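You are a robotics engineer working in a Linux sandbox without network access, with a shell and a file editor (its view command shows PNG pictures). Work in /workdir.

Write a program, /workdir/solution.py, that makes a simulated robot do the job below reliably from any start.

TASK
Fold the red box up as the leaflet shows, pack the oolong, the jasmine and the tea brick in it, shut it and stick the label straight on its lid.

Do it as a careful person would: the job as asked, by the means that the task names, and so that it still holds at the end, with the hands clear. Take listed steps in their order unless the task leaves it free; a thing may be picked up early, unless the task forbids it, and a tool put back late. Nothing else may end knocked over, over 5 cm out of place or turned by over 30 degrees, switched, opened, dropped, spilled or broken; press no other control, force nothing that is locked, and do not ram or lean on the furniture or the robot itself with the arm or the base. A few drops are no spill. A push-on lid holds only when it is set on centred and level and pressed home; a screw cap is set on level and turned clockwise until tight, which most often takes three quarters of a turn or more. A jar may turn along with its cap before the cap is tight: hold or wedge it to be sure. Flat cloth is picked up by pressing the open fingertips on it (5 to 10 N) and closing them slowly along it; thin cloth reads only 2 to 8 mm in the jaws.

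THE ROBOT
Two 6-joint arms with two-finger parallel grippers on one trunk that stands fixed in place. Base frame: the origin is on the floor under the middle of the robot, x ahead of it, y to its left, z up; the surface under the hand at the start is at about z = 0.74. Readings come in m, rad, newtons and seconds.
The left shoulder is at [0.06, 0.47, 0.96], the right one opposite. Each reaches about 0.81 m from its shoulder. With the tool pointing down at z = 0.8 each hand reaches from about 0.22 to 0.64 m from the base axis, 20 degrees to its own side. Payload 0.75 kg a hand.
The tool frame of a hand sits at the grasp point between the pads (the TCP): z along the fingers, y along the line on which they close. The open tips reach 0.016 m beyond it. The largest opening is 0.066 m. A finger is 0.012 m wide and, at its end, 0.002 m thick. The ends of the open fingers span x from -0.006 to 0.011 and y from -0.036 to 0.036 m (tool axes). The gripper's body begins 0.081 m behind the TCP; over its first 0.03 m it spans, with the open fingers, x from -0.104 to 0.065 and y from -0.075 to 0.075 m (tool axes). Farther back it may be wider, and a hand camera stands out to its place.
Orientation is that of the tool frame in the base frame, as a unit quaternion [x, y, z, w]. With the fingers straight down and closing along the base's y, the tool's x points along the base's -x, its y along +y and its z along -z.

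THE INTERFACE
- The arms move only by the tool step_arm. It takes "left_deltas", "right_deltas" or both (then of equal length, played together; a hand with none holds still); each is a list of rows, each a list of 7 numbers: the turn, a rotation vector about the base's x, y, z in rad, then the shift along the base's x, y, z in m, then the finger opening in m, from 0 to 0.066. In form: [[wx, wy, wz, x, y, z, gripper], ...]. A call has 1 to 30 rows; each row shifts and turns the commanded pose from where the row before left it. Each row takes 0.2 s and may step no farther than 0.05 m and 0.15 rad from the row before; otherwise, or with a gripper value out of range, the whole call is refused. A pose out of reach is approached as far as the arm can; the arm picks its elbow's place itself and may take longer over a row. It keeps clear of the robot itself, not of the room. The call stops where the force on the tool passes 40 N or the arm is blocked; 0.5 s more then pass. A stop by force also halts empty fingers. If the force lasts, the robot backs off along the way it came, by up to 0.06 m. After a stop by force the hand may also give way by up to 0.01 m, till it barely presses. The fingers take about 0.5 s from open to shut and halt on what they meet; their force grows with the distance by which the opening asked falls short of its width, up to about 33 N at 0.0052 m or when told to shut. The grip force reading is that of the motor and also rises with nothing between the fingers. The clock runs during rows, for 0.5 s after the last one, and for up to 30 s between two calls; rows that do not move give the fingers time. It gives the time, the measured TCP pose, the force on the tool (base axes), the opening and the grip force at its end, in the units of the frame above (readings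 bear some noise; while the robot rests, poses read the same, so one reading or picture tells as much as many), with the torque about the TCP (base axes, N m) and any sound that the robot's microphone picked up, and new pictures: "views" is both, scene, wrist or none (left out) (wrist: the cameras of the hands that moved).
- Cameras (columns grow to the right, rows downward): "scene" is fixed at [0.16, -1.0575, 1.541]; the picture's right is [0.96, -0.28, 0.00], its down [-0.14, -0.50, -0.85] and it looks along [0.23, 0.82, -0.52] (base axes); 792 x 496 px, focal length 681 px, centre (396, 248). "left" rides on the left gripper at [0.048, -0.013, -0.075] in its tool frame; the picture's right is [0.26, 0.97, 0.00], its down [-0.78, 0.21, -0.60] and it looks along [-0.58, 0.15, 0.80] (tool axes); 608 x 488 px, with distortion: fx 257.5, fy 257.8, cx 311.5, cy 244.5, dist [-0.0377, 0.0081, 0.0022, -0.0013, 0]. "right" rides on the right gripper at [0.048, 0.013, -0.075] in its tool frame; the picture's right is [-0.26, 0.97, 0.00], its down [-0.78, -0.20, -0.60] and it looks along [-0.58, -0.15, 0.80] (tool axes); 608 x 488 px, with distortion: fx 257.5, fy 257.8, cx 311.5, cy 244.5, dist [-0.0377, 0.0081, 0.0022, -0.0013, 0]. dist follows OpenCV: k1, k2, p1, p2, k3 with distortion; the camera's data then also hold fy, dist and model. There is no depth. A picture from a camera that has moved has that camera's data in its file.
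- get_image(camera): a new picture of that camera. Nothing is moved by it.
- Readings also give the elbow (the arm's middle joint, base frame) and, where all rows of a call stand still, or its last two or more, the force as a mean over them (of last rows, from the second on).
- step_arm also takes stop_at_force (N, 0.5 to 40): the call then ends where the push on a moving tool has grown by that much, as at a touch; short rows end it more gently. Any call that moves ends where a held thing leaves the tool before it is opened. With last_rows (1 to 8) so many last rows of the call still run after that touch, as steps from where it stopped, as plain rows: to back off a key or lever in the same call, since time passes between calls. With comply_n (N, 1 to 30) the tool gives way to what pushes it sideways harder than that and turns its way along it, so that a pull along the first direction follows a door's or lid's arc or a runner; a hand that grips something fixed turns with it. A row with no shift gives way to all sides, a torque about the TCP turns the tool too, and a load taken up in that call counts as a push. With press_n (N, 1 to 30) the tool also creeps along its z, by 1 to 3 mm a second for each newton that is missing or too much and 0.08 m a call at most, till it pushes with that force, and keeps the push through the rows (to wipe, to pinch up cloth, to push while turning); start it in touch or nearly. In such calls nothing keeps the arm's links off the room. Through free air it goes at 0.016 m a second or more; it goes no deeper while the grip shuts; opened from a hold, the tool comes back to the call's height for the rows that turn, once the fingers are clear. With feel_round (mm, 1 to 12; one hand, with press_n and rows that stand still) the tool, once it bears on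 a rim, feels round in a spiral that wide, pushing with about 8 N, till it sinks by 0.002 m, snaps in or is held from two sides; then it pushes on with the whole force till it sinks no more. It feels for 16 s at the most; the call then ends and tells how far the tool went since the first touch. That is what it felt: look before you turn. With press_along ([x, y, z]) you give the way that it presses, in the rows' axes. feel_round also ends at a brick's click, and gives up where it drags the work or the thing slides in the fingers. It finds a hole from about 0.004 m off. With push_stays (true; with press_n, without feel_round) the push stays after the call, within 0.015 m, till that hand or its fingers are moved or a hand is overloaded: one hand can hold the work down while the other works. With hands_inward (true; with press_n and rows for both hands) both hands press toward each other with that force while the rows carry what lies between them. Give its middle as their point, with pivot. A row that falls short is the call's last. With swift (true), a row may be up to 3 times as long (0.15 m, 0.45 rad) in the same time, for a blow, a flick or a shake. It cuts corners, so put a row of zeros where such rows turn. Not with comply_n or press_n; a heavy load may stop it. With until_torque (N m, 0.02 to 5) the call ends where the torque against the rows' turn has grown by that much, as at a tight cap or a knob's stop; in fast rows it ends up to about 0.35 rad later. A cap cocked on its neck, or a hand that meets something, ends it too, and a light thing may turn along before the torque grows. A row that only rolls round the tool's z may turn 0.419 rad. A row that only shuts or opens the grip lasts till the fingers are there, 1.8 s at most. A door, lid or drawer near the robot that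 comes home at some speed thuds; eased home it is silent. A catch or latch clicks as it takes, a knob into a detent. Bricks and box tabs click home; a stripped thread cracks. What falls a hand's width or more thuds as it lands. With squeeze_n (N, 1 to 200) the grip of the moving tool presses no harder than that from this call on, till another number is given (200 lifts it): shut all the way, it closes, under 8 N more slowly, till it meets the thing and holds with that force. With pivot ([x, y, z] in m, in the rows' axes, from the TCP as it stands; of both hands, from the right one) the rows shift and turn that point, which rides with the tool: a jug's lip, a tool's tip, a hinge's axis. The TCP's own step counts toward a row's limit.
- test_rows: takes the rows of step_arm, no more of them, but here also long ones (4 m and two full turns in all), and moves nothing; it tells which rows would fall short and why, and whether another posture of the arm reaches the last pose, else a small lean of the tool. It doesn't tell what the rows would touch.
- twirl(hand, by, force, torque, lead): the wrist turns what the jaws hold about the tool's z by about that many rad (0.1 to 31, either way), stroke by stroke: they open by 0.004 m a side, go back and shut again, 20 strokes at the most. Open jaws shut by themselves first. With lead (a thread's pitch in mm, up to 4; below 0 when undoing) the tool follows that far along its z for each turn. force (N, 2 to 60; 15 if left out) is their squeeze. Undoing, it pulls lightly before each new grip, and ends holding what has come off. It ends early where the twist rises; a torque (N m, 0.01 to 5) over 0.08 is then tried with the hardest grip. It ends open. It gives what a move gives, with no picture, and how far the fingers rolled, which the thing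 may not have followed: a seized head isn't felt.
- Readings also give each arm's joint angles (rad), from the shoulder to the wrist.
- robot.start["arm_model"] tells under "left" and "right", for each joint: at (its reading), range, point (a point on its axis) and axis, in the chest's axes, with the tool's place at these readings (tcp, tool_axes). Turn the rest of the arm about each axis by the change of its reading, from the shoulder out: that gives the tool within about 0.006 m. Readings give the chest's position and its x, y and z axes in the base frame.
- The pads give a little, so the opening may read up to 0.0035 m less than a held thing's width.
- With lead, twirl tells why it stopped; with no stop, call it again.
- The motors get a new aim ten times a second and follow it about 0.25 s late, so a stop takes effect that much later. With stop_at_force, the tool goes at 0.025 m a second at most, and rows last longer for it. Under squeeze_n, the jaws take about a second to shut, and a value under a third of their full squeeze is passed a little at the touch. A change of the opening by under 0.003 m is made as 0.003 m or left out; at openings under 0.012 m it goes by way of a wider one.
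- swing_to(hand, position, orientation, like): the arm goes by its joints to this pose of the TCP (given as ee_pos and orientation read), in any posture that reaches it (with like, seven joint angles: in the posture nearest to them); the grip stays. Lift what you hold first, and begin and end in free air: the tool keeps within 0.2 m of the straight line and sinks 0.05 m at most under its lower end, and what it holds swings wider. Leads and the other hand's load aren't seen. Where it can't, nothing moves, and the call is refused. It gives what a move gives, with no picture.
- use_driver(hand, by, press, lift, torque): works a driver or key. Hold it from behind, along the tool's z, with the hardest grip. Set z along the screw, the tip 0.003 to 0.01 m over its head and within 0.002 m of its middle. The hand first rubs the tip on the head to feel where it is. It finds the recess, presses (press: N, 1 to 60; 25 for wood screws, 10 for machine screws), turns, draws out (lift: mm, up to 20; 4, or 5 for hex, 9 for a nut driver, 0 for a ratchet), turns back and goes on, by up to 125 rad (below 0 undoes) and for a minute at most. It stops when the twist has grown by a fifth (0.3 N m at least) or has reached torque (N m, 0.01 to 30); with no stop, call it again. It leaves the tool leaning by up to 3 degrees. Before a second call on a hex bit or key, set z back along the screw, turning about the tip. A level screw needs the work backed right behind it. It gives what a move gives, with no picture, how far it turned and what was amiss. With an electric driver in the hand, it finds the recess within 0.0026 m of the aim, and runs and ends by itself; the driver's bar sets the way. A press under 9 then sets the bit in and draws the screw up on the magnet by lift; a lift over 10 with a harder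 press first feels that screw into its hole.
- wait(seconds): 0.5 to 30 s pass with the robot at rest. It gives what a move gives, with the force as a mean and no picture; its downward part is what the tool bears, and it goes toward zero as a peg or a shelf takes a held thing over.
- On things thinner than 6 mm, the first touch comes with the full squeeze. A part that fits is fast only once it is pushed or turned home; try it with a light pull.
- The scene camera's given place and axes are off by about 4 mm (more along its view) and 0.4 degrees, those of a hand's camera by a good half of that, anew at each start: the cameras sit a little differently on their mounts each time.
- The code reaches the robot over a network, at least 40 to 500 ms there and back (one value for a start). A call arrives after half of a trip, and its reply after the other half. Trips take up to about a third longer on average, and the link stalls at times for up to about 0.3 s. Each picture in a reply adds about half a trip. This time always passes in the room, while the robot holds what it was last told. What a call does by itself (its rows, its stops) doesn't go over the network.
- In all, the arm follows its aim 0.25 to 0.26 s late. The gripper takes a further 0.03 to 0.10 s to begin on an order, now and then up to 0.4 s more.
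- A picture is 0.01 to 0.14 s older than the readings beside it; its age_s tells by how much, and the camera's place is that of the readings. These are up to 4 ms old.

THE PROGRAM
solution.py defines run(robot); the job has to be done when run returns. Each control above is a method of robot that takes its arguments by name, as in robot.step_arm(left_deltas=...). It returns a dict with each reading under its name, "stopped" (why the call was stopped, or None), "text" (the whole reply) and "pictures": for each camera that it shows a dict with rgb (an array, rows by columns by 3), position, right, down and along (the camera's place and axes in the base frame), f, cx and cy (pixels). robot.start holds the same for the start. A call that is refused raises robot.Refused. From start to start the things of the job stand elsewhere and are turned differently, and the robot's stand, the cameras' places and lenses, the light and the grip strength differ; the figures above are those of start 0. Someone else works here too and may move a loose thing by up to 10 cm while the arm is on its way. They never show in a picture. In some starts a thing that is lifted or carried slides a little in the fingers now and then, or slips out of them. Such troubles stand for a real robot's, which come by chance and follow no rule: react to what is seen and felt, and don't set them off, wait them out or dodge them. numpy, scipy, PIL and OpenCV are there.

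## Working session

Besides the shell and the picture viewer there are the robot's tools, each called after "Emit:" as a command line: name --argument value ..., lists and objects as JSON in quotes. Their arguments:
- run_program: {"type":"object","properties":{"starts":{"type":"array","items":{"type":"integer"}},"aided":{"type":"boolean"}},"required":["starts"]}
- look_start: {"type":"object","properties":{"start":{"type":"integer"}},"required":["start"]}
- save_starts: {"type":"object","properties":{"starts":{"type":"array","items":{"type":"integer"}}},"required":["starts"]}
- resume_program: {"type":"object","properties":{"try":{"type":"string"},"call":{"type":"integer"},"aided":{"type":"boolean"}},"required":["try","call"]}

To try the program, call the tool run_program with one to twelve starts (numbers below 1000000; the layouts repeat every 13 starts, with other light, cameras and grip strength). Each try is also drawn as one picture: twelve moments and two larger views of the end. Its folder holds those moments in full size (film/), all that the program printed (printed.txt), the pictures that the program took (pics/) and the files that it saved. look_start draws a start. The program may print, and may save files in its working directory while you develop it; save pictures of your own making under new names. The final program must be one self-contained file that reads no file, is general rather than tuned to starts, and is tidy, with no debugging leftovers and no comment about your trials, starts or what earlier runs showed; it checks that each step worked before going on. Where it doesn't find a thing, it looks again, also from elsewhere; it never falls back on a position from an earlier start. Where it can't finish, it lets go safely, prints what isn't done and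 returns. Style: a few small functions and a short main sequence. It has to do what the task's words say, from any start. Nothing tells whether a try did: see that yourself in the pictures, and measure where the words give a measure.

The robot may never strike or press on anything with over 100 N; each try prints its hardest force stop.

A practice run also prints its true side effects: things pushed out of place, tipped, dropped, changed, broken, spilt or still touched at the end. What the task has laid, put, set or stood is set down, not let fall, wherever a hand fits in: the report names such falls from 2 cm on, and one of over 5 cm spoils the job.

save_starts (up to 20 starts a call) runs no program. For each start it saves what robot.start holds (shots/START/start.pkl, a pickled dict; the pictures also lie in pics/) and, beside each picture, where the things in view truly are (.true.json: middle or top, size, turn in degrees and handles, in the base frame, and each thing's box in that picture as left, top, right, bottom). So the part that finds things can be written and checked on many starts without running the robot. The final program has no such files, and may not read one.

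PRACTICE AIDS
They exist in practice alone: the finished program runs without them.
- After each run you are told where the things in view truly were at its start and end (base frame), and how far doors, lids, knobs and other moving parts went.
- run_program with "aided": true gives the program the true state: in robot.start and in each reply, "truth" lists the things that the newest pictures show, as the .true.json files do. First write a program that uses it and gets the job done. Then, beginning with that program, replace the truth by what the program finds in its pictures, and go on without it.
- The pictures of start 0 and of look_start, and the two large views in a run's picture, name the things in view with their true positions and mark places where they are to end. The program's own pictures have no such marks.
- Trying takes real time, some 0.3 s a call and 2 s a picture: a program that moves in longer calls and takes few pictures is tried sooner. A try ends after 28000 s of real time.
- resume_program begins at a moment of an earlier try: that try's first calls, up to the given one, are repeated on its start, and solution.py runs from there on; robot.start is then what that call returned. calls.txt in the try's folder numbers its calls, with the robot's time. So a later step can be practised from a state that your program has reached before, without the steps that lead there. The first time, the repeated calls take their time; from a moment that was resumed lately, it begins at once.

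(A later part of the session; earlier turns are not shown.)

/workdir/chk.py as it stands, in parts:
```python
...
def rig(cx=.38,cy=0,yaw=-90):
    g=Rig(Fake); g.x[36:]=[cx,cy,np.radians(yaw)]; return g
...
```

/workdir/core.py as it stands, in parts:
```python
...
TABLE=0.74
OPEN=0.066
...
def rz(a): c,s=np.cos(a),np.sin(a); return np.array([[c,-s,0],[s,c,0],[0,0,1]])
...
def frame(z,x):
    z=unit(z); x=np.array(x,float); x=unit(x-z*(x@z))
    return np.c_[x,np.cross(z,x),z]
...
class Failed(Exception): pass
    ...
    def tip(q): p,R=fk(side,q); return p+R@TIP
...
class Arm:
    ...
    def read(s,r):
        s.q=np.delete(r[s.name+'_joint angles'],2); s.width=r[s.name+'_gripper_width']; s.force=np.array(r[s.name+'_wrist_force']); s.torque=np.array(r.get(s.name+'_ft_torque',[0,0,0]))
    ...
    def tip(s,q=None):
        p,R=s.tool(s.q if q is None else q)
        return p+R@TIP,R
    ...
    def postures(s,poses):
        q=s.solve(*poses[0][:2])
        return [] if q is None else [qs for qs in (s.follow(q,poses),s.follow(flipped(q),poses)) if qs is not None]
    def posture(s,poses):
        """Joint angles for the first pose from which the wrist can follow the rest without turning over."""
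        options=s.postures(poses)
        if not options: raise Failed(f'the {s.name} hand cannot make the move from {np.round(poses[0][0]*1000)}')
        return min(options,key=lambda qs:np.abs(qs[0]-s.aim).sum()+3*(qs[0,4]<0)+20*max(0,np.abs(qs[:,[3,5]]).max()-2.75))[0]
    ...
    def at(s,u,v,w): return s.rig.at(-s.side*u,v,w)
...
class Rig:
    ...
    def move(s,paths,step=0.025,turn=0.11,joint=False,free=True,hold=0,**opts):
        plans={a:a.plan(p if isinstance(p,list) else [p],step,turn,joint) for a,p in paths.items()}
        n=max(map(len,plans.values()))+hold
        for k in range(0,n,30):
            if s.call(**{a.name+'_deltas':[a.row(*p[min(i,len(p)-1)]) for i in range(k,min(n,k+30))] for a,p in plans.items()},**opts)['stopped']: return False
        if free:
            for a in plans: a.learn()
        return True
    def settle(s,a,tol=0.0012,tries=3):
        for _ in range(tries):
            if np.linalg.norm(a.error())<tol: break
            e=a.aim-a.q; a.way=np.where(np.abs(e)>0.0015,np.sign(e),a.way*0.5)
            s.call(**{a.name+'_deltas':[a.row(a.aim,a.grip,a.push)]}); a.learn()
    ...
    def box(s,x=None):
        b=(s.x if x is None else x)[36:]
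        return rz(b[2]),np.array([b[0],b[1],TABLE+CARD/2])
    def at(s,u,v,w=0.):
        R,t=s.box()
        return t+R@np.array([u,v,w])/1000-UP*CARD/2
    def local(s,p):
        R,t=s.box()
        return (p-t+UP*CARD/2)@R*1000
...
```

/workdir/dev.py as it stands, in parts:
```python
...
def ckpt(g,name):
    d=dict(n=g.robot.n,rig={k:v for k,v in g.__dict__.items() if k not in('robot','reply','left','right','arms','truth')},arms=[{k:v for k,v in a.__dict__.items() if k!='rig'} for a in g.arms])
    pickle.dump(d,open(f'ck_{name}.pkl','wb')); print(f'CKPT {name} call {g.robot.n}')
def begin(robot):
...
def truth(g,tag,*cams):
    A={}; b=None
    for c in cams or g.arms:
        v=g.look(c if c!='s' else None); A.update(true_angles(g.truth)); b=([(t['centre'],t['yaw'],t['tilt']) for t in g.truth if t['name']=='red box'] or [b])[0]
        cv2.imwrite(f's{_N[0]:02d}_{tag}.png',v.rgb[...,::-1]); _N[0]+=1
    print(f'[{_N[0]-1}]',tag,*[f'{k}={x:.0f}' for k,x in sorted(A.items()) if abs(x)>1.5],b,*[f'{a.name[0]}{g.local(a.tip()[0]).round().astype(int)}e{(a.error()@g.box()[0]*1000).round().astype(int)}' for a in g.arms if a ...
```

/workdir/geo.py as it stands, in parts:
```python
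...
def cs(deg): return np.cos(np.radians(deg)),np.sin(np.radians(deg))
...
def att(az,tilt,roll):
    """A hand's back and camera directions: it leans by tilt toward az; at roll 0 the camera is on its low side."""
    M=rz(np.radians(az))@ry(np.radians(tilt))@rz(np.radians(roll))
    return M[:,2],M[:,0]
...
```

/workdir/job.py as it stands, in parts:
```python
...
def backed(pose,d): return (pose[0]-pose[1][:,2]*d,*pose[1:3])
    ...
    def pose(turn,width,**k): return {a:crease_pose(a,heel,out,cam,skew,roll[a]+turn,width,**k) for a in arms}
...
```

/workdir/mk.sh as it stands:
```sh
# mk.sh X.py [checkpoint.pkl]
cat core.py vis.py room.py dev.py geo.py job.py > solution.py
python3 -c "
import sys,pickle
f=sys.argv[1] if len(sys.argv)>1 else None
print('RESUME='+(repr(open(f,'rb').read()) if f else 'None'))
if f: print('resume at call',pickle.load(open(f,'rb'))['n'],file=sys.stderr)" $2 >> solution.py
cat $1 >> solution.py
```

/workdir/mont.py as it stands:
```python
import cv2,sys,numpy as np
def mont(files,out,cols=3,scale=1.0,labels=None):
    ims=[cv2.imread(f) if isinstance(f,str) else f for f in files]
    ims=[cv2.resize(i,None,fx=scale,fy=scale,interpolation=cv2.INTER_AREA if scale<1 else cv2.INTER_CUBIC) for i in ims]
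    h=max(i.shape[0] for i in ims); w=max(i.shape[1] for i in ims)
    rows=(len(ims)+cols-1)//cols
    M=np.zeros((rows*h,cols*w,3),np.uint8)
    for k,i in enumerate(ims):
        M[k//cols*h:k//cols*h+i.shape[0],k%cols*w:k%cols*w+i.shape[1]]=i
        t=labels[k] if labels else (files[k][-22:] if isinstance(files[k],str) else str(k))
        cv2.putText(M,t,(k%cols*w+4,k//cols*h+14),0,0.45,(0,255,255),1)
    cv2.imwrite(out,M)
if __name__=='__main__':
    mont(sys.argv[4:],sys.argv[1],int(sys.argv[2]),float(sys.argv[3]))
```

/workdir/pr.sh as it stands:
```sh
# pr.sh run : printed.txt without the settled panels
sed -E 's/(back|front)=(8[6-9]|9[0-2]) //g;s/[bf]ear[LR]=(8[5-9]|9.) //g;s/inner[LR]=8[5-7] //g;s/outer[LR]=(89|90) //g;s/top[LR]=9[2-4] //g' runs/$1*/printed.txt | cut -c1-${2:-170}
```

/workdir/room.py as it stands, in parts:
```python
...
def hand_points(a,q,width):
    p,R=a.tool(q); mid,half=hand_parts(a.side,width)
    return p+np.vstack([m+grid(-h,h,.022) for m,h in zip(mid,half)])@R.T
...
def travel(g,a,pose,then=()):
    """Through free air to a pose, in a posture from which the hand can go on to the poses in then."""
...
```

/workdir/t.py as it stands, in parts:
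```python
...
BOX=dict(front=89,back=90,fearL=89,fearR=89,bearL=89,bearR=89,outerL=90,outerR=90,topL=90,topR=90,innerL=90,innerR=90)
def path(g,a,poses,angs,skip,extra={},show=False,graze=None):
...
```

Emit:
resume_program --try "056_start7" --call 573 --aided true

```text
start 7: the program ran to its end; ended at 1068 s after 6 calls; force stops 0; side effects: none; picture: runs/057_start7/film.png
truly, at the start (base frame, m): red box middle [0.358, -0.025, 0.741], turned -88.0 degrees; oolong middle [0.382, 0.275, 0.758], turned -54.0 degrees; red box inside top [0.362, -0.025, 0.743], turned -88.0 degrees; jasmine middle [0.301, 0.354, 0.758], turned 36.0 degrees; tea brick middle [0.54, 0.345, 0.751], turned 130.0 degrees; label middle [0.579, -0.317, 0.815], turned -82.0 degrees; red box front wall middle [0.281, -0.029, 0.741], turned to 0.0 degrees (shut 90.0, open 0.0); red box right outer wall middle [0.363, -0.144, 0.741], turned to -0.0 degrees (shut 90.0, open 0.0); red box right front ear middle [0.287, -0.141, 0.741], turned to -0.0 degrees (shut 90.0, open 0.0); red box back wall middle [0.435, -0.022, 0.741], turned to -0.0 degrees (shut 90.0, open 0.0); red box right wall top middle [0.364, -0.173, 0.741], turned to -0.0 degrees (shut 90.0, open 0.0); red box right back ear middle [0.438, -0.134, 0.741], turned to 0.0 degrees (shut 90.0, open 0.0); red box right inner wall middle [0.365, -0.201, 0.741], turned to 0.0 degrees (shut 90.0, open 0.0); red box left outer wall middle [0.353, 0.094, 0.741], turned to -0.0 degrees (shut 90.0, open 0.0); red box left front ear middle [0.278, 0.084, 0.741], turned to -0.0 degrees (shut 90.0, open 0.0); red box lid middle [0.51, -0.019, 0.741], turned to -0.0 degrees (shut 90.0, open 0.0)
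truly, at the end (base frame, m): red box middle [0.365, 0.042, 0.741], turned -90.0 degrees; oolong middle [0.388, 0.041, 0.761], turned 131.0 degrees; red box inside top [0.369, 0.042, 0.743], turned -90.0 degrees; jasmine middle [0.359, 0.086, 0.761], turned -145.0 degrees; tea brick middle [0.364, -0.005, 0.754], turned 179.0 degrees; label middle [0.579, -0.317, 0.815], turned -82.0 degrees; label feeder middle [0.638, -0.309, 0.777], turned -82.0 degrees; red box left wall top middle [0.365, 0.132, 0.792], turned to 92.6 degrees (shut 90.0, open 0.0); red box left outer wall middle [0.365, 0.136, 0.767], turned to 89.5 degrees (shut 90.0, open 0.0); red box left inner wall middle [0.365, 0.129, 0.767], turned to 86.6 degrees (shut 90.0, open 0.0); red box left lid wing middle [0.365, 0.122, 0.772], turned to 98.1 degrees (shut 90.0, open 0.0); red box lid middle [0.365, 0.042, 0.79], turned to 90.8 degrees (shut 90.0, open 0.0); red box front wall middle [0.313, 0.042, 0.767], turned to 89.0 degrees (shut 90.0, open 0.0); red box tuck flap middle [0.316, 0.042, 0.766], turned to 88.7 degrees (shut 90.0, open 0.0); red box back wall middle [0.416, 0.042, 0.767], turned to 91.5 degrees (shut 90.0, open 0.0); red box right lid wing middle [0.365, -0.037, 0.772], turned to 98.9 degrees (shut 90.0, open 0.0)
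truly, parts that move: red box front wall turns from 90 (shut) to 0 (open) degrees: 0 at the start, 0 to 89.6 on the way, 89 at the end; red box right outer wall turns from 90 (shut) to 0 (open) degrees: -0 at the start, -0 to 89.5 on the way, 89.5 at the end; red box right front ear turns from 90 (shut) to 0 (open) degrees: -0 at the start, -0 to -0 on the way, -0 at the end; red box back wall turns from 90 (shut) to 0 (open) degrees: -0 at the start, -0 to 91.5 on the way, 91.5 at the end; red box right wall top turns from 90 (shut) to 0 (open) degrees: -0 at the start, -0 to 92.5 on the way, 92.2 at the end; red box right back ear turns from 90 (shut) to 0 (open) degrees: 0 at the start, 0 to 0 on the way, 0 at the end; red box right inner wall turns from 90 (shut) to 0 (open) degrees: 0 at the start, 0 to 87 on the way, 87 at the end; red box left outer wall turns from 90 (shut) to 0 (open) degrees: -0 at the start, -0 to 89.5 on the way, 89.5 at the end
[ 0.3  0.4  1.7 -0.1  0.7 -2.9]
[{'name': 'label', 'centre': [0.579, -0.317, 0.815], 'size': [0.074, 0.046, 0.0], 'yaw': -82.0, 'tilt': 0, 'foot_top_z': [0.815, 0.816]}, {'name': 'label feeder', 'centre': [0.638, -0.309, 0.777], 'size': [0.12, 0.118, 0.075], 'yaw': -82.0, 'tilt': 0, 'foot_top_z': [0.74, 0.815]}]
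[[252.7 179.7]
 [230.4 102.3]
 [370.7 149.8]
 [355.   64.3]]
[ 0.4  0.5  2.3 -2.8  1.  -0.1]
[{'name': 'label', 'centre': [0.579, -0.317, 0.815], 'size': [0.074, 0.046, 0.0], 'yaw': -82.0, 'tilt': 0, 'foot_top_z': [0.815, 0.816]}, {'name': 'label feeder', 'centre': [0.638, -0.309, 0.777], 'size': [0.12, 0.118, 0.075], 'yaw': -82.0, 'tilt': 0, 'foot_top_z': [0.74, 0.815]}]
[[238.1 184.4]
 [243.5 135. ]
 [375.2 148.9]
 [357.5 102.2]]
[ 0.4  0.6  2.3 -2.8  1.1  1.5]
[{'name': 'label', 'centre': [0.579, -0.317, 0.815], 'size': [0.074, 0.046, 0.0], 'yaw': -82.0, 'tilt': 0, 'foot_top_z': [0.815, 0.816]}, {'name': 'label feeder', 'centre': [0.638, -0.309, 0.777], 'size': [0.12, 0.118, 0.075], 'yaw': -82.0, 'tilt': 0, 'foot_top_z': [0.74, 0.815]}]
[[324.9 229.6]
 [306.3 198.1]
 [283.9  82.3]
 [270.8  81.2]]
```

```bash
cd /workdir && python3 mont.py v/a.png 3 1 runs/057_start7/lab?.png
```

```text
(no output)
```

View /workdir/v/a.png

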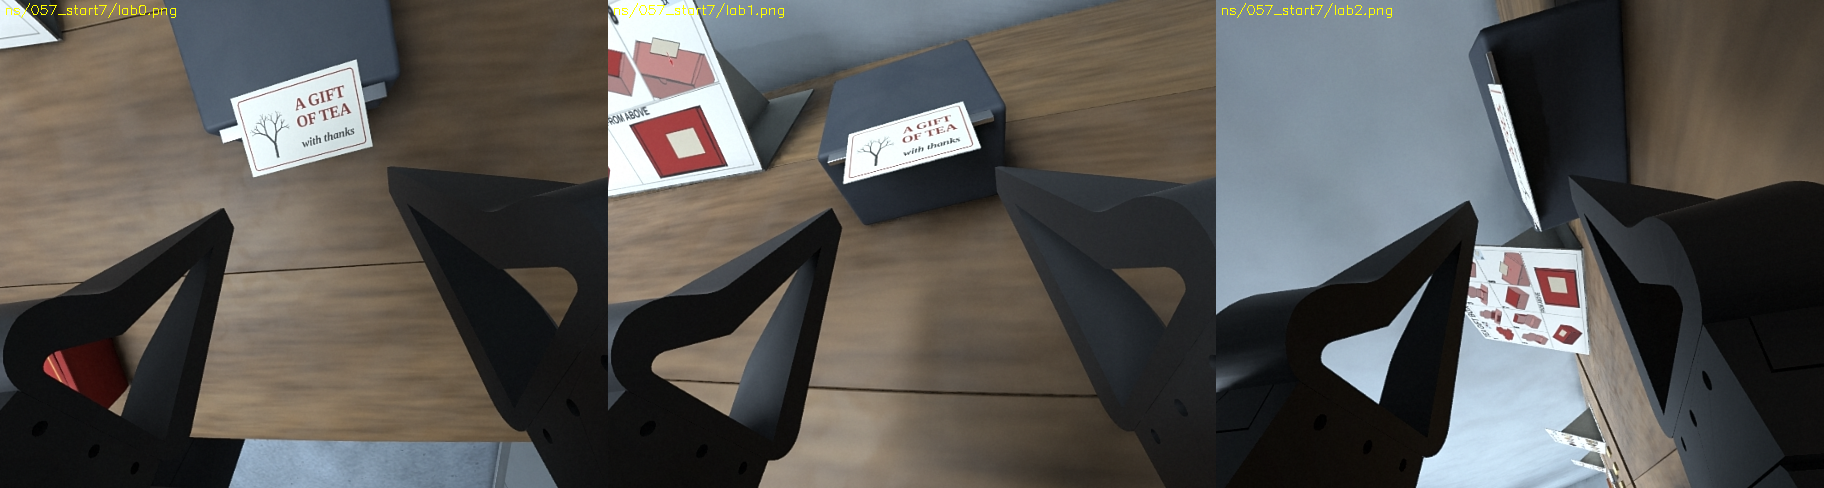

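```bash
cd /workdir && cat >> geo.py <<'E'
def label_pose(place,z,pitch,grip,away=0.,depth=.008):
    """Fingers over and under the near edge of a label that lies at place (x, y, turn)."""
    M=rz(place[2]); c,s=cs(pitch); ahead=M@[0,c,-s]
    return np.array([*place[:2],TABLE+z])+M@[0,depth-.023,0]-ahead*away,frame(ahead,M@[-1,0,0]),grip
E
cat > e.py <<'E'
def lab(g,tag,*cams):
    truth(g,tag,*cams); print('   ',[(t['centre'],t['yaw'],t['tilt'],t['foot_top_z'],t['size']) for t in g.truth if t['name']=='label'],g.right.tip()[0]*1000,g.right.width,g.right.force)
def run(robot):
    g=begin(robot); L,R=g.arms; g.loud=0
    P=g.label; Q=np.r_[g.at(22,0)[:2],g.x[38]]
    travel(g,R,label_pose(P,.076,16,.03,.04),[label_pose(P,.076,16,.03),label_pose(Q,.06,30,0)]); print(np.degrees(R.q))
    g.move({R:label_pose(P,.076,16,.03)},step=.008); g.settle(R); lab(g,'at',R)
    g.move({R:label_pose(P,.076,16,0)},free=False,hold=3); lab(g,'shut',R)
    g.move({R:label_pose(P,.08,16,0,.012)},free=False,step=.003); lab(g,'pull',R)
    g.move({R:label_pose(P,.09,16,0,.05)},free=False,step=.008); lab(g,'off','s',R)
    g.move({R:label_pose(Q,.11,30,0)},step=.03,joint=True); lab(g,'over',L,R); ckpt(g,'held')
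    travel(g,L,L.pose((40,0,170),*att(-10,25,0),OPEN)); lab(g,'watch',L)
    for z in (.075,.066,.06,.056):
        g.move({R:label_pose(Q,z,30,0)},step=.004,free=False); lab(g,f'z{z}',R,L)
E
sh mk.sh e.py runs/056_start7/ck_shut.pkl; cat > t2.py <<'E'
exec(open('t.py').read().split("if __name__")[0])
g=rig(.37,.04); L,R=g.arms
for sg in (1,-1):
  for P in ((.579,-.317,-82),(.375,-.35,-60),(.614,-.386,-105),(.614,-.32,-51),(.375,-.33,-105),(.37,.02,-90)):
    p=label_pose((P[0],P[1],np.radians(P[2])),.076,16 if P[1]<0 else 30,0); p=(p[0],p[1]@np.diag([sg,sg,1]))
    print(sg,P,[np.degrees(q[0]).round() for q in R.postures([p])],p[1][:,0],p[1][:,1])
E
python3 t2.py
```

```text
1 (0.579, -0.317, -82) [array([ 22.,  38., 125.,  16., -57.,  85.]), array([  22.,   38.,  125., -164.,   57.,  -95.])] [-0.1  1.  -0. ] [0.3 0.  1. ]
1 (0.375, -0.35, -60) [array([  3.,  39., 163., -26., -94.,  80.]), array([   3.,   39.,  163.,  154.,   94., -100.])] [-0.5  0.9  0. ] [0.2 0.1 1. ]
1 (0.614, -0.386, -105) [array([ 22.,  41., 115.,  45., -55.,  72.]), array([  22.,   41.,  115., -135.,   55., -108.])] [0.3 1.  0. ] [ 0.3 -0.1  1. ]
1 (0.614, -0.32, -51) [array([  1.,  42., 111., -47., -54., 110.]), array([  1.,  42., 111., 133.,  54., -70.])] [-0.6  0.8  0. ] [0.2 0.2 1. ]
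1 (0.375, -0.33, -105) [array([  63.,   34.,  146., -102.,   74.,  -90.]), array([ 63.,  34., 146.,  78., -74.,  90.])] [0.3 1.  0. ] [ 0.3 -0.1  1. ]
1 (0.37, 0.02, -90) [array([ 77.,  49.,  80., 108., -63.,  31.]), array([  77.,   49.,   80.,  -72.,   63., -149.])] [-0.  1.  0.] [0.5 0.  0.9]
-1 (0.579, -0.317, -82) [array([  23.,   38.,  124., -163.,   57.,   85.]), array([ 23.,  38., 124.,  17., -57., -95.])] [ 0.1 -1.   0. ] [-0.3 -0.  -1. ]
-1 (0.375, -0.35, -60) [array([  6.,  40., 163., 157.,  95.,  81.]), array([  6.,  40., 163., -23., -95., -99.])] [ 0.5 -0.9 -0. ] [-0.2 -0.1 -1. ]
-1 (0.614, -0.386, -105) [array([  23.,   41.,  114., -134.,   55.,   71.]), array([  23.,   41.,  114.,   46.,  -55., -109.])] [-0.3 -1.  -0. ] [-0.3  0.1 -1. ]
-1 (0.614, -0.32, -51) [array([  2.,  42., 112., 134.,  54., 110.]), array([  2.,  42., 112., -46., -54., -70.])] [ 0.6 -0.8 -0. ] [-0.2 -0.2 -1. ]
-1 (0.375, -0.33, -105) [array([  63.,   34.,  145., -101.,   74.,   89.]), array([ 63.,  34., 145.,  79., -74., -91.])] [-0.3 -1.  -0. ] [-0.3  0.1 -1. ]
-1 (0.37, 0.02, -90) [array([ 78.,  50.,  78., -72.,  63.,  30.]), array([  78.,   50.,   78.,  108.,  -63., -150.])] [ 0. -1.  0.] [-0.5 -0.  -0.9]resume at call 573
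```

Emit:
resume_program --try "056_start7" --call 573 --aided true

```text
start 7: the program ran to its end; ended at 1094 s after 30 calls; force stops 0; side effects: gift label is still touched; picture: runs/058_start7/film.png
truly, at the start (base frame, m): red box middle [0.358, -0.025, 0.741], turned -88.0 degrees; oolong middle [0.382, 0.275, 0.758], turned -54.0 degrees; red box inside top [0.362, -0.025, 0.743], turned -88.0 degrees; jasmine middle [0.301, 0.354, 0.758], turned 36.0 degrees; tea brick middle [0.54, 0.345, 0.751], turned 130.0 degrees; label middle [0.579, -0.317, 0.815], turned -82.0 degrees; red box front wall middle [0.281, -0.029, 0.741], turned to 0.0 degrees (shut 90.0, open 0.0); red box right outer wall middle [0.363, -0.144, 0.741], turned to -0.0 degrees (shut 90.0, open 0.0); red box right front ear middle [0.287, -0.141, 0.741], turned to -0.0 degrees (shut 90.0, open 0.0); red box back wall middle [0.435, -0.022, 0.741], turned to -0.0 degrees (shut 90.0, open 0.0); red box right wall top middle [0.364, -0.173, 0.741], turned to -0.0 degrees (shut 90.0, open 0.0); red box right back ear middle [0.438, -0.134, 0.741], turned to 0.0 degrees (shut 90.0, open 0.0); red box right inner wall middle [0.365, -0.201, 0.741], turned to 0.0 degrees (shut 90.0, open 0.0); red box left outer wall middle [0.353, 0.094, 0.741], turned to -0.0 degrees (shut 90.0, open 0.0); red box left front ear middle [0.278, 0.084, 0.741], turned to -0.0 degrees (shut 90.0, open 0.0); red box lid middle [0.51, -0.019, 0.741], turned to -0.0 degrees (shut 90.0, open 0.0)
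truly, at the end (base frame, m): red box inside top [0.369, 0.043, 0.743], turned -90.0 degrees; label middle [0.364, 0.025, 0.798], turned -89.0 degrees; red box lid middle [0.366, 0.043, 0.792], turned to 89.2 degrees (shut 90.0, open 0.0); red box tuck flap middle [0.316, 0.043, 0.77], turned to 90.3 degrees (shut 90.0, open 0.0); red box front wall middle [0.313, 0.043, 0.767], turned to 89.2 degrees (shut 90.0, open 0.0); red box right lid wing middle [0.365, -0.036, 0.774], turned to 98.9 degrees (shut 90.0, open 0.0); red box right wall top middle [0.365, -0.047, 0.792], turned to 92.2 degrees (shut 90.0, open 0.0); red box right inner wall middle [0.365, -0.044, 0.768], turned to 87.0 degrees (shut 90.0, open 0.0); red box right outer wall middle [0.365, -0.051, 0.767], turned to 89.5 degrees (shut 90.0, open 0.0); red box back wall middle [0.416, 0.043, 0.767], turned to 91.2 degrees (shut 90.0, open 0.0); red box left lid wing middle [0.365, 0.122, 0.774], turned to 98.1 degrees (shut 90.0, open 0.0); red box left wall top middle [0.365, 0.133, 0.792], turned to 92.6 degrees (shut 90.0, open 0.0); red box left inner wall middle [0.365, 0.129, 0.767], turned to 86.6 degrees (shut 90.0, open 0.0); leaflet middle [0.79, 0.097, 0.873], turned -93.0 degrees; label feeder middle [0.638, -0.309, 0.777], turned -82.0 degrees
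truly, parts that move: red box front wall turns from 90 (shut) to 0 (open) degrees: 0 at the start, 0 to 89.2 on the way, 89.2 at the end; red box right outer wall turns from 90 (shut) to 0 (open) degrees: -0 at the start, -0 to 89.5 on the way, 89.5 at the end; red box right front ear turns from 90 (shut) to 0 (open) degrees: -0 at the start, -0 to 89.4 on the way, 89.4 at the end; red box back wall turns from 90 (shut) to 0 (open) degrees: -0 at the start, -0 to 91.5 on the way, 91.2 at the end; red box right wall top turns from 90 (shut) to 0 (open) degrees: -0 at the start, -0 to 92.2 on the way, 92.2 at the end; red box right back ear turns from 90 (shut) to 0 (open) degrees: 0 at the start, 0 to 0 on the way, 0 at the end; red box right inner wall turns from 90 (shut) to 0 (open) degrees: 0 at the start, 0 to 87 on the way, 87 at the end; red box left outer wall turns from 90 (shut) to 0 (open) degrees: -0 at the start, -0 to 89.5 on the way, 89.5 at the end
15, 0.816], [0.074, 0.046, 0.0])] [ 563.9 -319.7  815.3] 0.0293 [ 0.9  0.6 -0.6]
[1] shut back=92 front=89 innerL=87 innerR=87 lid=91 outerL=90 outerR=90 topL=93 topR=92 wingL=98 None r[366 198  77]e[0 0 1]
    [([0.579, -0.317, 0.817], -82.0, 0, [0.815, 0.82], [0.074, 0.046, 0.0])] [ 564.3 -319.3  816.9] 0.0001 [-2.4  0.4  1.5]
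[2] pull back=92 front=89 innerL=87 innerR=87 lid=91 outerL=90 outerR=90 topL=93 topR=92 wingL=98 None r[369 187  84]e[2 0 0]
    [([0.567, -0.32, 0.821], -83.0, 13, [0.815, 0.827], [0.074, 0.046, 0.0])] [ 552.9 -322.4  823.6] 0.0001 [ 6.5  1.4 -8.7]
[4] off back=92 front=89 innerL=87 innerR=87 lid=91 outerL=90 outerR=90 topL=93 topR=92 wingL=98 wingR=99 None r[373 151 105]e[1 1 1]
    [([0.531, -0.325, 0.841], -83.0, 18, [0.833, 0.848], [0.074, 0.046, 0.0])] [ 517.4 -327.2  845. ] 0.0001 [ 5.5  1.4 -7.9]
[6] over back=92 fearR=89 front=89 innerL=87 innerR=87 lid=91 outerL=90 outerR=90 topL=93 topR=92 tuck=89 wingL=98 wingR=99 None r[ 22 -12 110]e[0 3 0]
    [([0.365, 0.023, 0.84], -90.0, 32, [0.827, 0.853], [0.074, 0.046, 0.0])] [351.5  22.7 850.5] 0.0001 [ -1.6 -11.5   2.6]
CKPT held call 589
[7] watch back=92 fearR=89 front=89 innerL=87 innerR=87 lid=91 outerL=90 outerR=90 topL=93 topR=92 tuck=89 wingL=98 wingR=99 None r[ 21 -13 110]e[-1  2  0]
    [([0.365, 0.024, 0.84], -90.0, 32, [0.827, 0.853], [0.074, 0.046, 0.0])] [350.5  23.3 849.9] 0.0001 [-1.7 -8.8  3. ]
[9] z0.075 back=92 front=89 innerL=87 innerR=87 lid=91 outerL=90 outerR=90 topL=93 topR=92 tuck=89 wingL=98 wingR=99 None r[ 21 -16  76]e[-1 -1  1]
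    [([0.363, 0.024, 0.806], -89.0, 32, [0.793, 0.819], [0.074, 0.046, 0.0])] [347.9  23.7 815.6] 0.0001 [-2.3 -7.8  3.5]
[11] z0.066 back=91 front=89 innerL=87 innerR=87 lid=90 outerL=90 outerR=90 topL=93 topR=92 tuck=90 wingL=98 wingR=99 None r[ 21 -16  66]e[-1 -1  0]
    [([0.364, 0.024, 0.801], -89.0, 14, [0.793, 0.808], [0.074, 0.046, 0.0])] [347.8  23.5 806.4] 0.0001 [ -2.5 -10.6   4.6]
[13] z0.06 back=91 front=89 innerL=87 innerR=87 lid=88 outerL=90 outerR=90 topL=93 topR=92 tuck=91 wingL=98 wingR=99 None r[ 20 -16  60]e[-2 -1  0]
    [([0.364, 0.024, 0.798], -89.0, 0, [0.794, 0.803], [0.074, 0.046, 0.0])] [347.3  24.4 800.4] 0.0001 [ -2.1 -10.8   5.2]
[15] z0.056 back=91 front=89 innerL=87 innerR=87 lid=89 outerL=90 outerR=90 topL=93 topR=92 tuck=90 wingL=98 wingR=99 None r[ 20 -16  60]e[-2 -1  4]
    [([0.364, 0.025, 0.798], -89.0, 0, [0.794, 0.802], [0.074, 0.046, 0.0])] [347.7  25.  800.1] 0.0001 [-2.4 -9.7  7.2]
```

```bash
cd /workdir && python3 mont.py v/a.png 4 0.75 runs/058_start7/s0[0-2]*.png runs/058_start7/s06*.png runs/058_start7/s07*.png runs/058_start7/s11*.png runs/058_start7/s1[45]*.png
```

```text
(no output)
```

View /workdir/v/a.png

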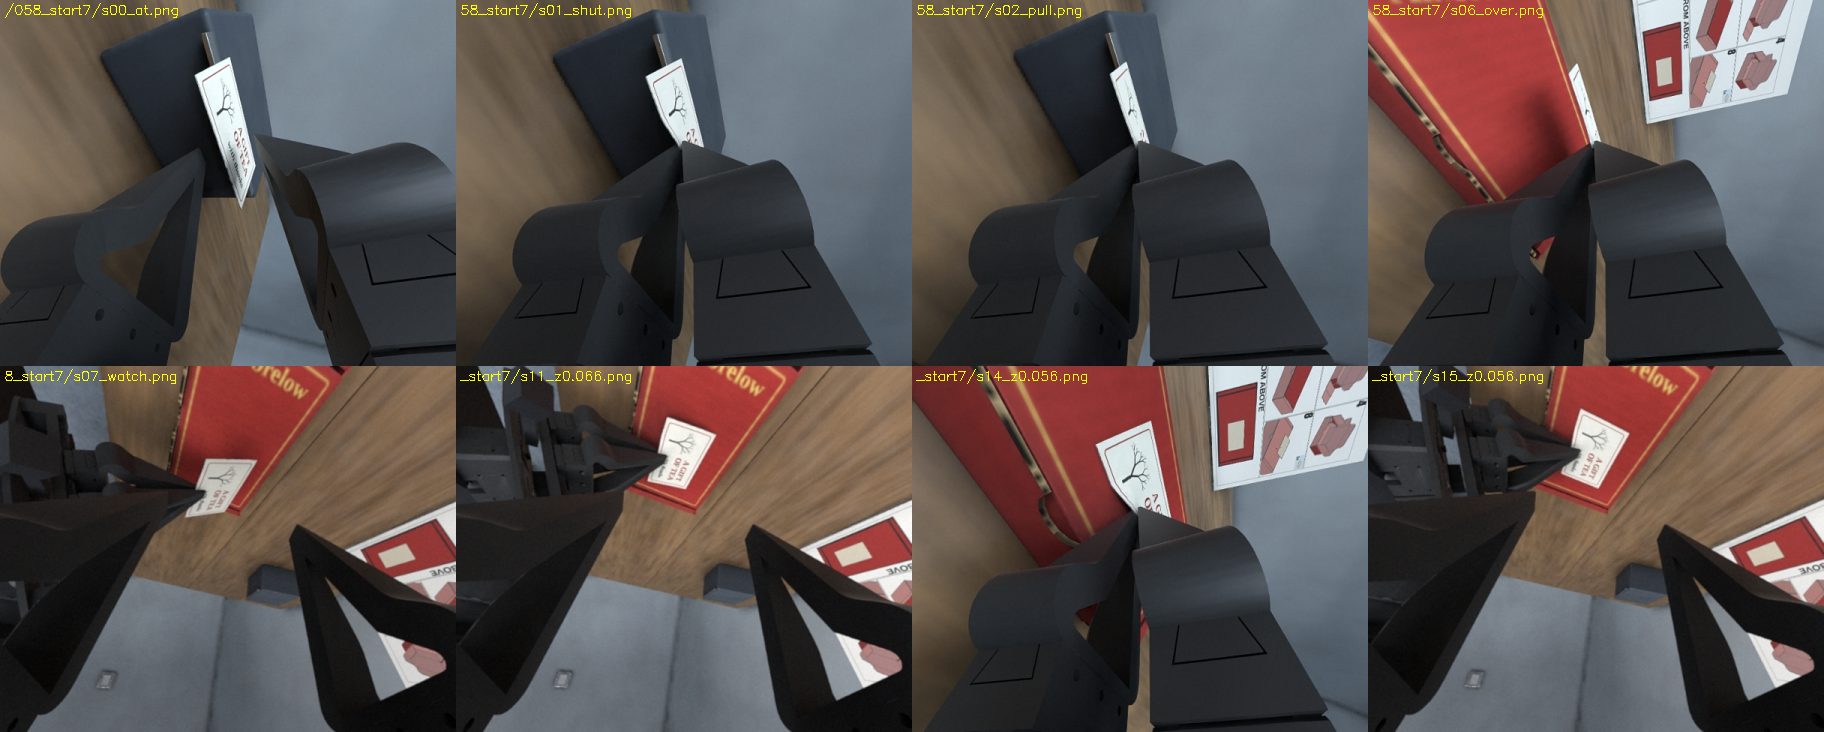

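```bash
cd /workdir && cat >> geo.py <<'E'
def press_pose(a,u,v,z,push=0.,grip=0.): return a.pose((u,v,z),*att(*PRESS),grip,(0,0,-push))
PRESS=(-10,25,0)
E
cat > e.py <<'E'
def lab(g,tag,*cams):
    truth(g,tag,*cams); print('   ',[(g.local(np.array(t['centre'])).round(),t['yaw'],t['tilt'],t['foot_top_z']) for t in g.truth if t['name']=='label'],g.right.width,g.right.force,g.left.force)
def run(robot):
    g=begin(robot); L,R=g.arms; g.loud=0
    Q=np.r_[g.at(22,2)[:2],g.x[38]]
    travel(g,L,press_pose(L,10,10,130))
    g.move({R:label_pose(Q,.08,32,0)},step=.01); g.settle(R); g.move({R:label_pose(Q,.064,32,0)},step=.003,free=False); lab(g,'laid',R)
    g.move({L:press_pose(L,-18,12,64)},step=.012); g.move({L:press_pose(L,-18,12,54,6)},step=.004,free=False); lab(g,'pinned',R)
    g.move({R:label_pose(Q,.067,32,.008)},free=False,hold=3); lab(g,'open',R)
    for d in (.005,.01,.016,.03):
        p=label_pose(Q,.066,32,.008); g.move({R:(p[0]-g.box()[0][:,1]*d,*p[1:])},step=.002,free=False); lab(g,f'back{d}',R)
    g.move({R:backed(R.tip(R.aim)+(.008,),.04)}); lab(g,'away',R)
    for u,v in ((-18,0),(-18,-10),(-18,-19),(-18,19)):
        g.move({L:press_pose(L,u,v,54,6)},step=.003,free=False); lab(g,f'wipe{v}',R)
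    g.move({L:press_pose(L,u,v,55)},free=False); g.move({L:press_pose(L,u,v,120)}); lab(g,'done',L,R)
E
sh mk.sh e.py runs/058_start7/ck_held.pkl; cat > t2.py <<'E'
exec(open('t.py').read().split("if __name__")[0])
g=rig(.37,.04); L,R=g.arms
Q=np.r_[g.at(22,2)[:2],g.x[38]]; H={'hand':hand_points(R,R.posture([label_pose(Q,.064,32,0)]),.008)}
for PRESS in ((-10,25,0),(-10,25,90),(-10,25,180),(10,25,180),(-30,15,150),(0,20,-90)):
    print(PRESS); path(g,L,[press_pose(L,-18,12,54)],[{**BOX,'lid':90,'tuck':90,'wingL':90,'wingR':90}],['lid'],H,True)
E
python3 t2.py
```

```text
(-10, 25, 0)
   l [ 50  37  88  22  35 -46] hand/rail:0 lid/f2+:34 back/f2+:37
   joints 23
(-10, 25, 90)
   l [  50   36   89   22   34 -136] hand/d405:-4 lid/f2-:32 back/f0+:41
   joints 22
(-10, 25, 180)
   l [ 49  36  90  23  34 133] hand/rail:1 lid/f2-:32 back/f2-:37
   joints 22
(10, 25, 180)
   l [ 46  40  83  29  45 108] hand/f2+:13 back/f2-:30 lid/f2+:32
   joints 33
(-30, 15, 150)
   l [  54   39   82    2   44 -158] hand/d405:-3 lid/f2-:35 back/f1-:39
   joints 12
(0, 20, -90)
   l [49 40 81 18 45 37] hand/cam:8 lid/f2+:34 back/f2+:35
   joints 33resume at call 589
```

```bash
cd /workdir && sed -i 's/^PRESS=.*/PRESS=(18,30,170)/' geo.py && sh mk.sh e.py runs/058_start7/ck_held.pkl
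```

```text
resume at call 589
```

Emit:
resume_program --try "058_start7" --call 589 --aided true

```text
start 7: the program ran to its end; ended at 1119 s after 31 calls; force stops 0; side effects: none; picture: runs/059_start7/film.png
truly, at the start (base frame, m): red box middle [0.358, -0.025, 0.741], turned -88.0 degrees; oolong middle [0.382, 0.275, 0.758], turned -54.0 degrees; red box inside top [0.362, -0.025, 0.743], turned -88.0 degrees; jasmine middle [0.301, 0.354, 0.758], turned 36.0 degrees; tea brick middle [0.54, 0.345, 0.751], turned 130.0 degrees; label middle [0.579, -0.317, 0.815], turned -82.0 degrees; red box front wall middle [0.281, -0.029, 0.741], turned to 0.0 degrees (shut 90.0, open 0.0); red box right outer wall middle [0.363, -0.144, 0.741], turned to -0.0 degrees (shut 90.0, open 0.0); red box right front ear middle [0.287, -0.141, 0.741], turned to -0.0 degrees (shut 90.0, open 0.0); red box back wall middle [0.435, -0.022, 0.741], turned to -0.0 degrees (shut 90.0, open 0.0); red box right wall top middle [0.364, -0.173, 0.741], turned to -0.0 degrees (shut 90.0, open 0.0); red box right back ear middle [0.438, -0.134, 0.741], turned to 0.0 degrees (shut 90.0, open 0.0); red box right inner wall middle [0.365, -0.201, 0.741], turned to 0.0 degrees (shut 90.0, open 0.0); red box left outer wall middle [0.353, 0.094, 0.741], turned to -0.0 degrees (shut 90.0, open 0.0); red box left front ear middle [0.278, 0.084, 0.741], turned to -0.0 degrees (shut 90.0, open 0.0); red box lid middle [0.51, -0.019, 0.741], turned to -0.0 degrees (shut 90.0, open 0.0)
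truly, at the end (base frame, m): red box middle [0.376, 0.037, 0.741], turned -88.0 degrees; label middle [0.378, 0.017, 0.794], turned -88.0 degrees; red box tuck flap middle [0.327, 0.035, 0.769], turned to 89.8 degrees (shut 90.0, open 0.0); red box front wall middle [0.324, 0.035, 0.767], turned to 89.3 degrees (shut 90.0, open 0.0); red box lid middle [0.376, 0.037, 0.792], turned to 89.8 degrees (shut 90.0, open 0.0); red box back wall middle [0.427, 0.039, 0.767], turned to 91.1 degrees (shut 90.0, open 0.0); red box right lid wing middle [0.378, -0.042, 0.774], turned to 98.9 degrees (shut 90.0, open 0.0); red box right wall top middle [0.378, -0.053, 0.792], turned to 91.7 degrees (shut 90.0, open 0.0); red box right inner wall middle [0.378, -0.049, 0.768], turned to 87.5 degrees (shut 90.0, open 0.0); red box right outer wall middle [0.378, -0.056, 0.767], turned to 89.4 degrees (shut 90.0, open 0.0); red box left wall top middle [0.373, 0.127, 0.792], turned to 92.0 degrees (shut 90.0, open 0.0); red box left inner wall middle [0.373, 0.123, 0.768], turned to 87.1 degrees (shut 90.0, open 0.0); leaflet middle [0.79, 0.097, 0.873], turned -93.0 degrees; label feeder middle [0.638, -0.309, 0.777], turned -82.0 degrees
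truly, parts that move: red box front wall turns from 90 (shut) to 0 (open) degrees: 0 at the start, 0 to 89.3 on the way, 89.3 at the end; red box right outer wall turns from 90 (shut) to 0 (open) degrees: -0 at the start, -0 to 89.5 on the way, 89.4 at the end; red box right front ear turns from 90 (shut) to 0 (open) degrees: -0 at the start, -0 to 89.4 on the way, 89.4 at the end; red box back wall turns from 90 (shut) to 0 (open) degrees: -0 at the start, -0 to 91.5 on the way, 91.1 at the end; red box right wall top turns from 90 (shut) to 0 (open) degrees: -0 at the start, -0 to 92.2 on the way, 91.7 at the end; red box right back ear turns from 90 (shut) to 0 (open) degrees: 0 at the start, 0 to 0 on the way, 0 at the end; red box right inner wall turns from 90 (shut) to 0 (open) degrees: 0 at the start, 0 to 87.5 on the way, 87.5 at the end; red box left outer wall turns from 90 (shut) to 0 (open) degrees: -0 at the start, -0 to 89.5 on the way, 89.5 at the end
 back=91 front=89 innerL=87 innerR=87 lid=92 outerL=90 outerR=89 topL=93 topR=92 tuck=88 wingL=98 None l[16 13 58]e[-2  1  4] r[ 24 -24  60]e[ 2 -1 -6]
    [(array([23.,  5., 56.]), -90.0, 12, [0.792, 0.8])] 0.0081 [ 3.2 11.2 -6.6] [-3.9  2.5 15.8]
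[5] back0.016 back=91 front=89 innerL=87 innerR=87 lid=92 outerL=90 outerR=89 topL=93 topR=92 tuck=88 wingL=98 None l[15 13 57]e[-3  1  3] r[ 25 -31  60]e[ 3 -2 -6]
    [(array([23.,  5., 56.]), -90.0, 12, [0.792, 0.8])] 0.0081 [ 3.2 11.8 -6.9] [-3.9  3.8 16.4]
[6] back0.03 back=91 front=89 innerL=87 innerR=87 lid=92 outerL=90 outerR=89 topL=93 topR=92 tuck=88 wingL=98 None l[16 13 57]e[-2  1  3] r[ 24 -45  60]e[ 2 -2 -6]
    [(array([23.,  5., 56.]), -90.0, 11, [0.792, 0.8])] 0.0081 [ 2.8 11.3 -6.7] [-2.7  1.9 16. ]
[7] away back=91 front=89 innerL=87 innerR=87 lid=92 outerL=90 outerR=89 topL=93 topR=92 tuck=88 wingL=98 ([0.365, 0.042, 0.741], -90.0, 0) l[16 13 57]e[-2  1  3] r[ 25 -57  66]e[  3  20 -21]
    [(array([23.,  5., 56.]), -90.0, 10, [0.792, 0.8])] 0.0081 [ 2.8 11.5 -6.5] [-3.6  2.2 16.1]
[8] wipe0 back=91 front=89 innerL=87 innerR=87 lid=91 outerL=90 outerR=90 topL=93 topR=92 tuck=88 wingL=98 ([0.364, 0.043, 0.741], -90.0, 0) l[14 10 58]e[-4 10  4] r[ 25 -57  67]e[  3  20 -20]
    [(array([22.,  4., 55.]), -90.0, 6, [0.792, 0.798])] 0.0081 [ 2.8  9.6 -6.3] [12.  -8.9  5.9]
[9] wipe-10 back=92 front=89 innerL=87 innerR=87 lid=91 outerL=90 outerR=90 topL=93 topR=92 tuck=88 wingL=98 ([0.359, 0.043, 0.741], -90.0, 0) l[13  2 58]e[-5 12  4] r[ 25 -57  67]e[  3  20 -20]
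    [(array([22., -2., 54.]), -90.0, 2, [0.792, 0.796])] 0.0081 [ 3.2  9.  -5.8] [11.9 -6.3  6.6]
[10] wipe-19 back=92 front=89 innerL=87 innerR=87 lid=91 outerL=90 outerR=90 topL=92 topR=92 tuck=88 wingL=98 None l[12 -9 57]e[-6 10  3] r[ 25 -57  67]e[  3  20 -20]
    [(array([22., -8., 54.]), -90.0, 3, [0.791, 0.797])] 0.0081 [ 2.6  9.4 -5.5] [11.  -6.7  6. ]
[11] wipe19 back=91 front=89 innerL=87 innerR=88 lid=92 outerL=90 outerR=89 topL=92 topR=92 tuck=88 wingL=98 ([0.373, 0.037, 0.741], -88.0, 0) l[17 15 57]e[-1 -4  3] r[ 26 -57  68]e[  4  20 -19]
    [(array([28., 13., 53.]), -89.0, 3, [0.791, 0.794])] 0.0081 [ 1.2  7.2 -5.6] [-12.2   6.7  13.2]
[13] done back=91 front=89 innerL=87 innerR=88 lid=90 outerL=90 outerR=89 topL=92 topR=92 tuck=90 wingR=99 ([0.376, 0.037, 0.741], -88.0, 0) l[ 17  20 116]e[-1  1 -4] r[ 26 -57  69]e[  4  20 -18]
    [(array([28., 15., 54.]), -88.0, 1, [0.793, 0.795])] 0.0081 [ 2.1  5.2 -5.7] [-1.6  1.  -5.8]
```

```bash
cd /workdir && sh pr.sh 059 | head -12; tail -22 runs/059_start7/calls.txt | cut -c1-200 | head -12; python3 mont.py v/a.png 4 0.75 runs/059_start7/s0[1247]*.png runs/059_start7/s1[0123]*.png
```

```text
[0] laid lid=90 tuck=90 wingL=98 None r[ 23 -11  64]e[1 2 0]
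    [(array([23.,  6., 60.]), -90.0, 11, [0.793, 0.807])] 0.0001 [-1.9 -7.7  4. ] [-2.5  2.7  1.6]
[1] pinned lid=91 tuck=88 wingL=98 None l[16 12 57]e[-2  0  3] r[ 23 -11  64]e[1 2 0]
    [(array([23.,  6., 59.]), -90.0, 24, [0.792, 0.807])] 0.0001 [-1.  -5.   3.7] [-2.4  1.6 17.8]
[2] open lid=91 tuck=88 wingL=98 None l[15 12 57]e[-3  0  3] r[ 23 -12  64]e[ 1  1 -3]
    [(array([23.,  5., 57.]), -90.0, 14, [0.792, 0.802])] 0.0081 [ 2.6  7.6 -6.2] [-3.5  2.8 15.7]
[3] back0.005 lid=92 tuck=88 wingL=98 None l[15 12 57]e[-3  0  3] r[ 24 -19  61]e[ 2 -1 -5]
    [(array([23.,  5., 56.]), -90.0, 13, [0.792, 0.8])] 0.0081 [ 3.7 11.7 -6.2] [-2.5  3.1 15.2]
[4] back0.01 lid=92 tuck=88 wingL=98 None l[16 13 58]e[-2  1  4] r[ 24 -24  60]e[ 2 -1 -6]
    [(array([23.,  5., 56.]), -90.0, 12, [0.792, 0.8])] 0.0081 [ 3.2 11.2 -6.6] [-3.9  2.5 15.8]
[5] back0.016 lid=92 tuck=88 wingL=98 None l[15 13 57]e[-3  1  3] r[ 25 -31  60]e[ 3 -2 -6]
    [(array([23.,  5., 56.]), -90.0, 12, [0.792, 0.8])] 0.0081 [ 3.2 11.8 -6.9] [-3.9  3.8 16.4]
599 1097.3 s step_arm
600 1097.5 s get_image
601 1099.0 s step_arm
602 1099.3 s get_image
603 1101.0 s step_arm
604 1101.3 s get_image
605 1103.8 s step_arm
606 1104.0 s get_image
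607 1105.2 s step_arm
608 1105.4 s get_image
609 1107.1 s step_arm
610 1107.4 s get_image
```

View /workdir/v/a.png

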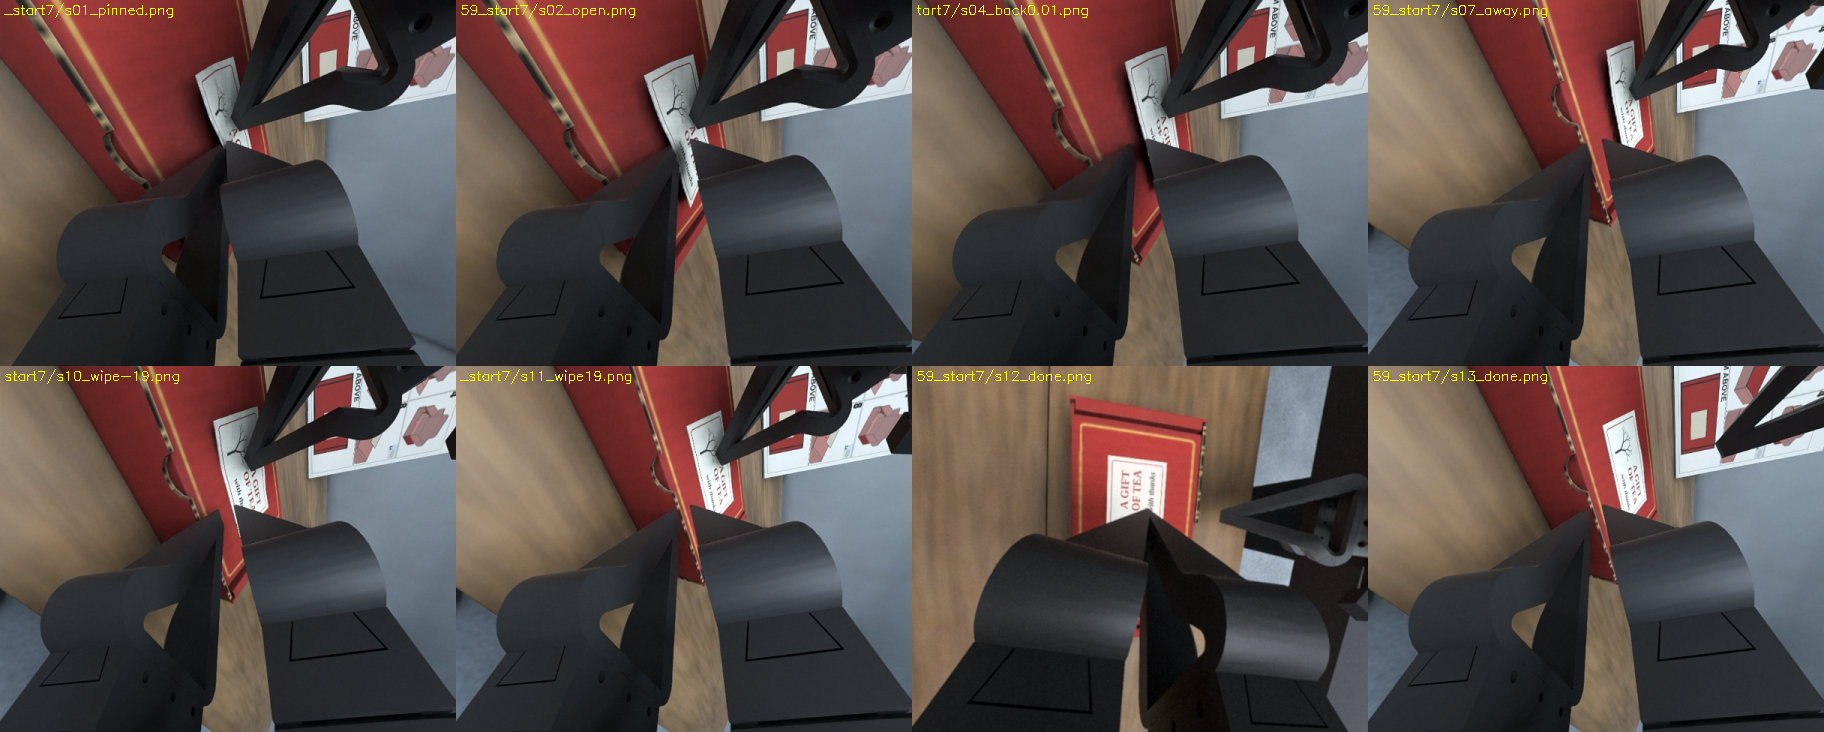

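```bash
cd /workdir
cat an7.py; python3 an7.py
```

```text
import pickle,json,glob,numpy as np,cv2
exec(open('core.py').read()); exec(open('vis.py').read())
ims=[]
for k in range(13):
    T={}
    for f in glob.glob(f'shots/{k}/pics/*.true.json'):
        d=json.load(open(f)); 
        for t in (d['things'] if isinstance(d,dict) else d): T[t['name']]=t
    if k==0: print(T['label'],T['oolong'])
    print(k,*[f"{n[:3]} {np.round(np.array(T[n].get('centre',T[n].get('middle')))[:2]*1000).astype(int)} {T[n].get('yaw',0):.0f}" for n in ('label','oolong','jasmine','tea brick') if n in T])
    st=pickle.load(open(f'shots/{k}/start.pkl','rb')); v=View(st['pictures']['scene'])
    X,Y=np.meshgrid(np.arange(.95,.1,-.003),np.arange(.5,-.55,-.003),indexing='ij')
    im=sample(v.rgb,v.project(np.stack([X,Y,X*0+.74],-1)))[...,::-1].copy()
    for x in np.arange(.2,.91,.1): cv2.line(im,(0,int((.95-x)/.003)),(12,int((.95-x)/.003)),(255,255,0))
    for x in np.arange(.2,.91,.1):
        for y in np.arange(-.5,.5,.1): cv2.circle(im,(int((.5-y)/.003),int((.95-x)/.003)),1,(255,255,0) if abs(y)>.01 and abs(x-.6)>.01 else (0,255,255),-1)
    ims.append(im)
from mont import mont
mont(ims[:12],'v/a.png',4,1.)
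{'name': 'label', 'centre': [0.614, -0.353, 0.815], 'size': [0.074, 0.046, 0.0], 'yaw': -59.0, 'tilt': 0, 'foot_top_z': [0.815, 0.816]} {'name': 'oolong', 'centre': [0.426, 0.23, 0.758], 'size': [0.046, 0.046, 0.036], 'yaw': -20.0, 'tilt': 0, 'foot_top_z': [0.74, 0.776], 'box': [322, 170, 353, 205]}
0 lab [ 614 -353] -59 ool [426 230] -20 jas [458 330] -70 tea [560 278] -103
1 lab [ 410 -326] -105 ool [570 262] 23 jas [295 227] -103 tea [479 314] -87
2 lab [ 549 -314] -105 ool [266 235] 122 jas [618 382] 112 tea [508 286] 75
3 lab [ 460 -384] -61 ool [264 317] 71 jas [382 312] 47 tea [524 263] 8
4 lab [ 486 -348] -104 ool [645 185] -96 jas [603 337] -38 tea [442 259] 72
5 lab [ 411 -364] -83 ool [499 287] -98 jas [470 379] -46 tea [354 270] 40
6 lab [ 545 -382] -57 ool [626 215] -151 jas [415 274] -95 tea [704 207] -73
7 lab [ 579 -317] -82 ool [382 275] -54 jas [301 354] 36 tea [540 345] 130
8 lab [ 375 -329] -101 ool [508 218] 58 jas [321 251] -99 tea [600 332] -95
9 lab [ 458 -344] -102 ool [596 235] 51 jas [428 216] -179 tea [387 296] -46
10 lab [ 469 -386] -66 ool [376 299] -39 jas [383 223] -168 tea [476 272] -153
11 lab [ 585 -353] -51 ool [306 324] 20 jas [475 331] 146 tea [558 226] -18
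12 lab [ 432 -377] -62 ool [260 246] -57 jas [515 357] -169 tea [478 233] 32
```

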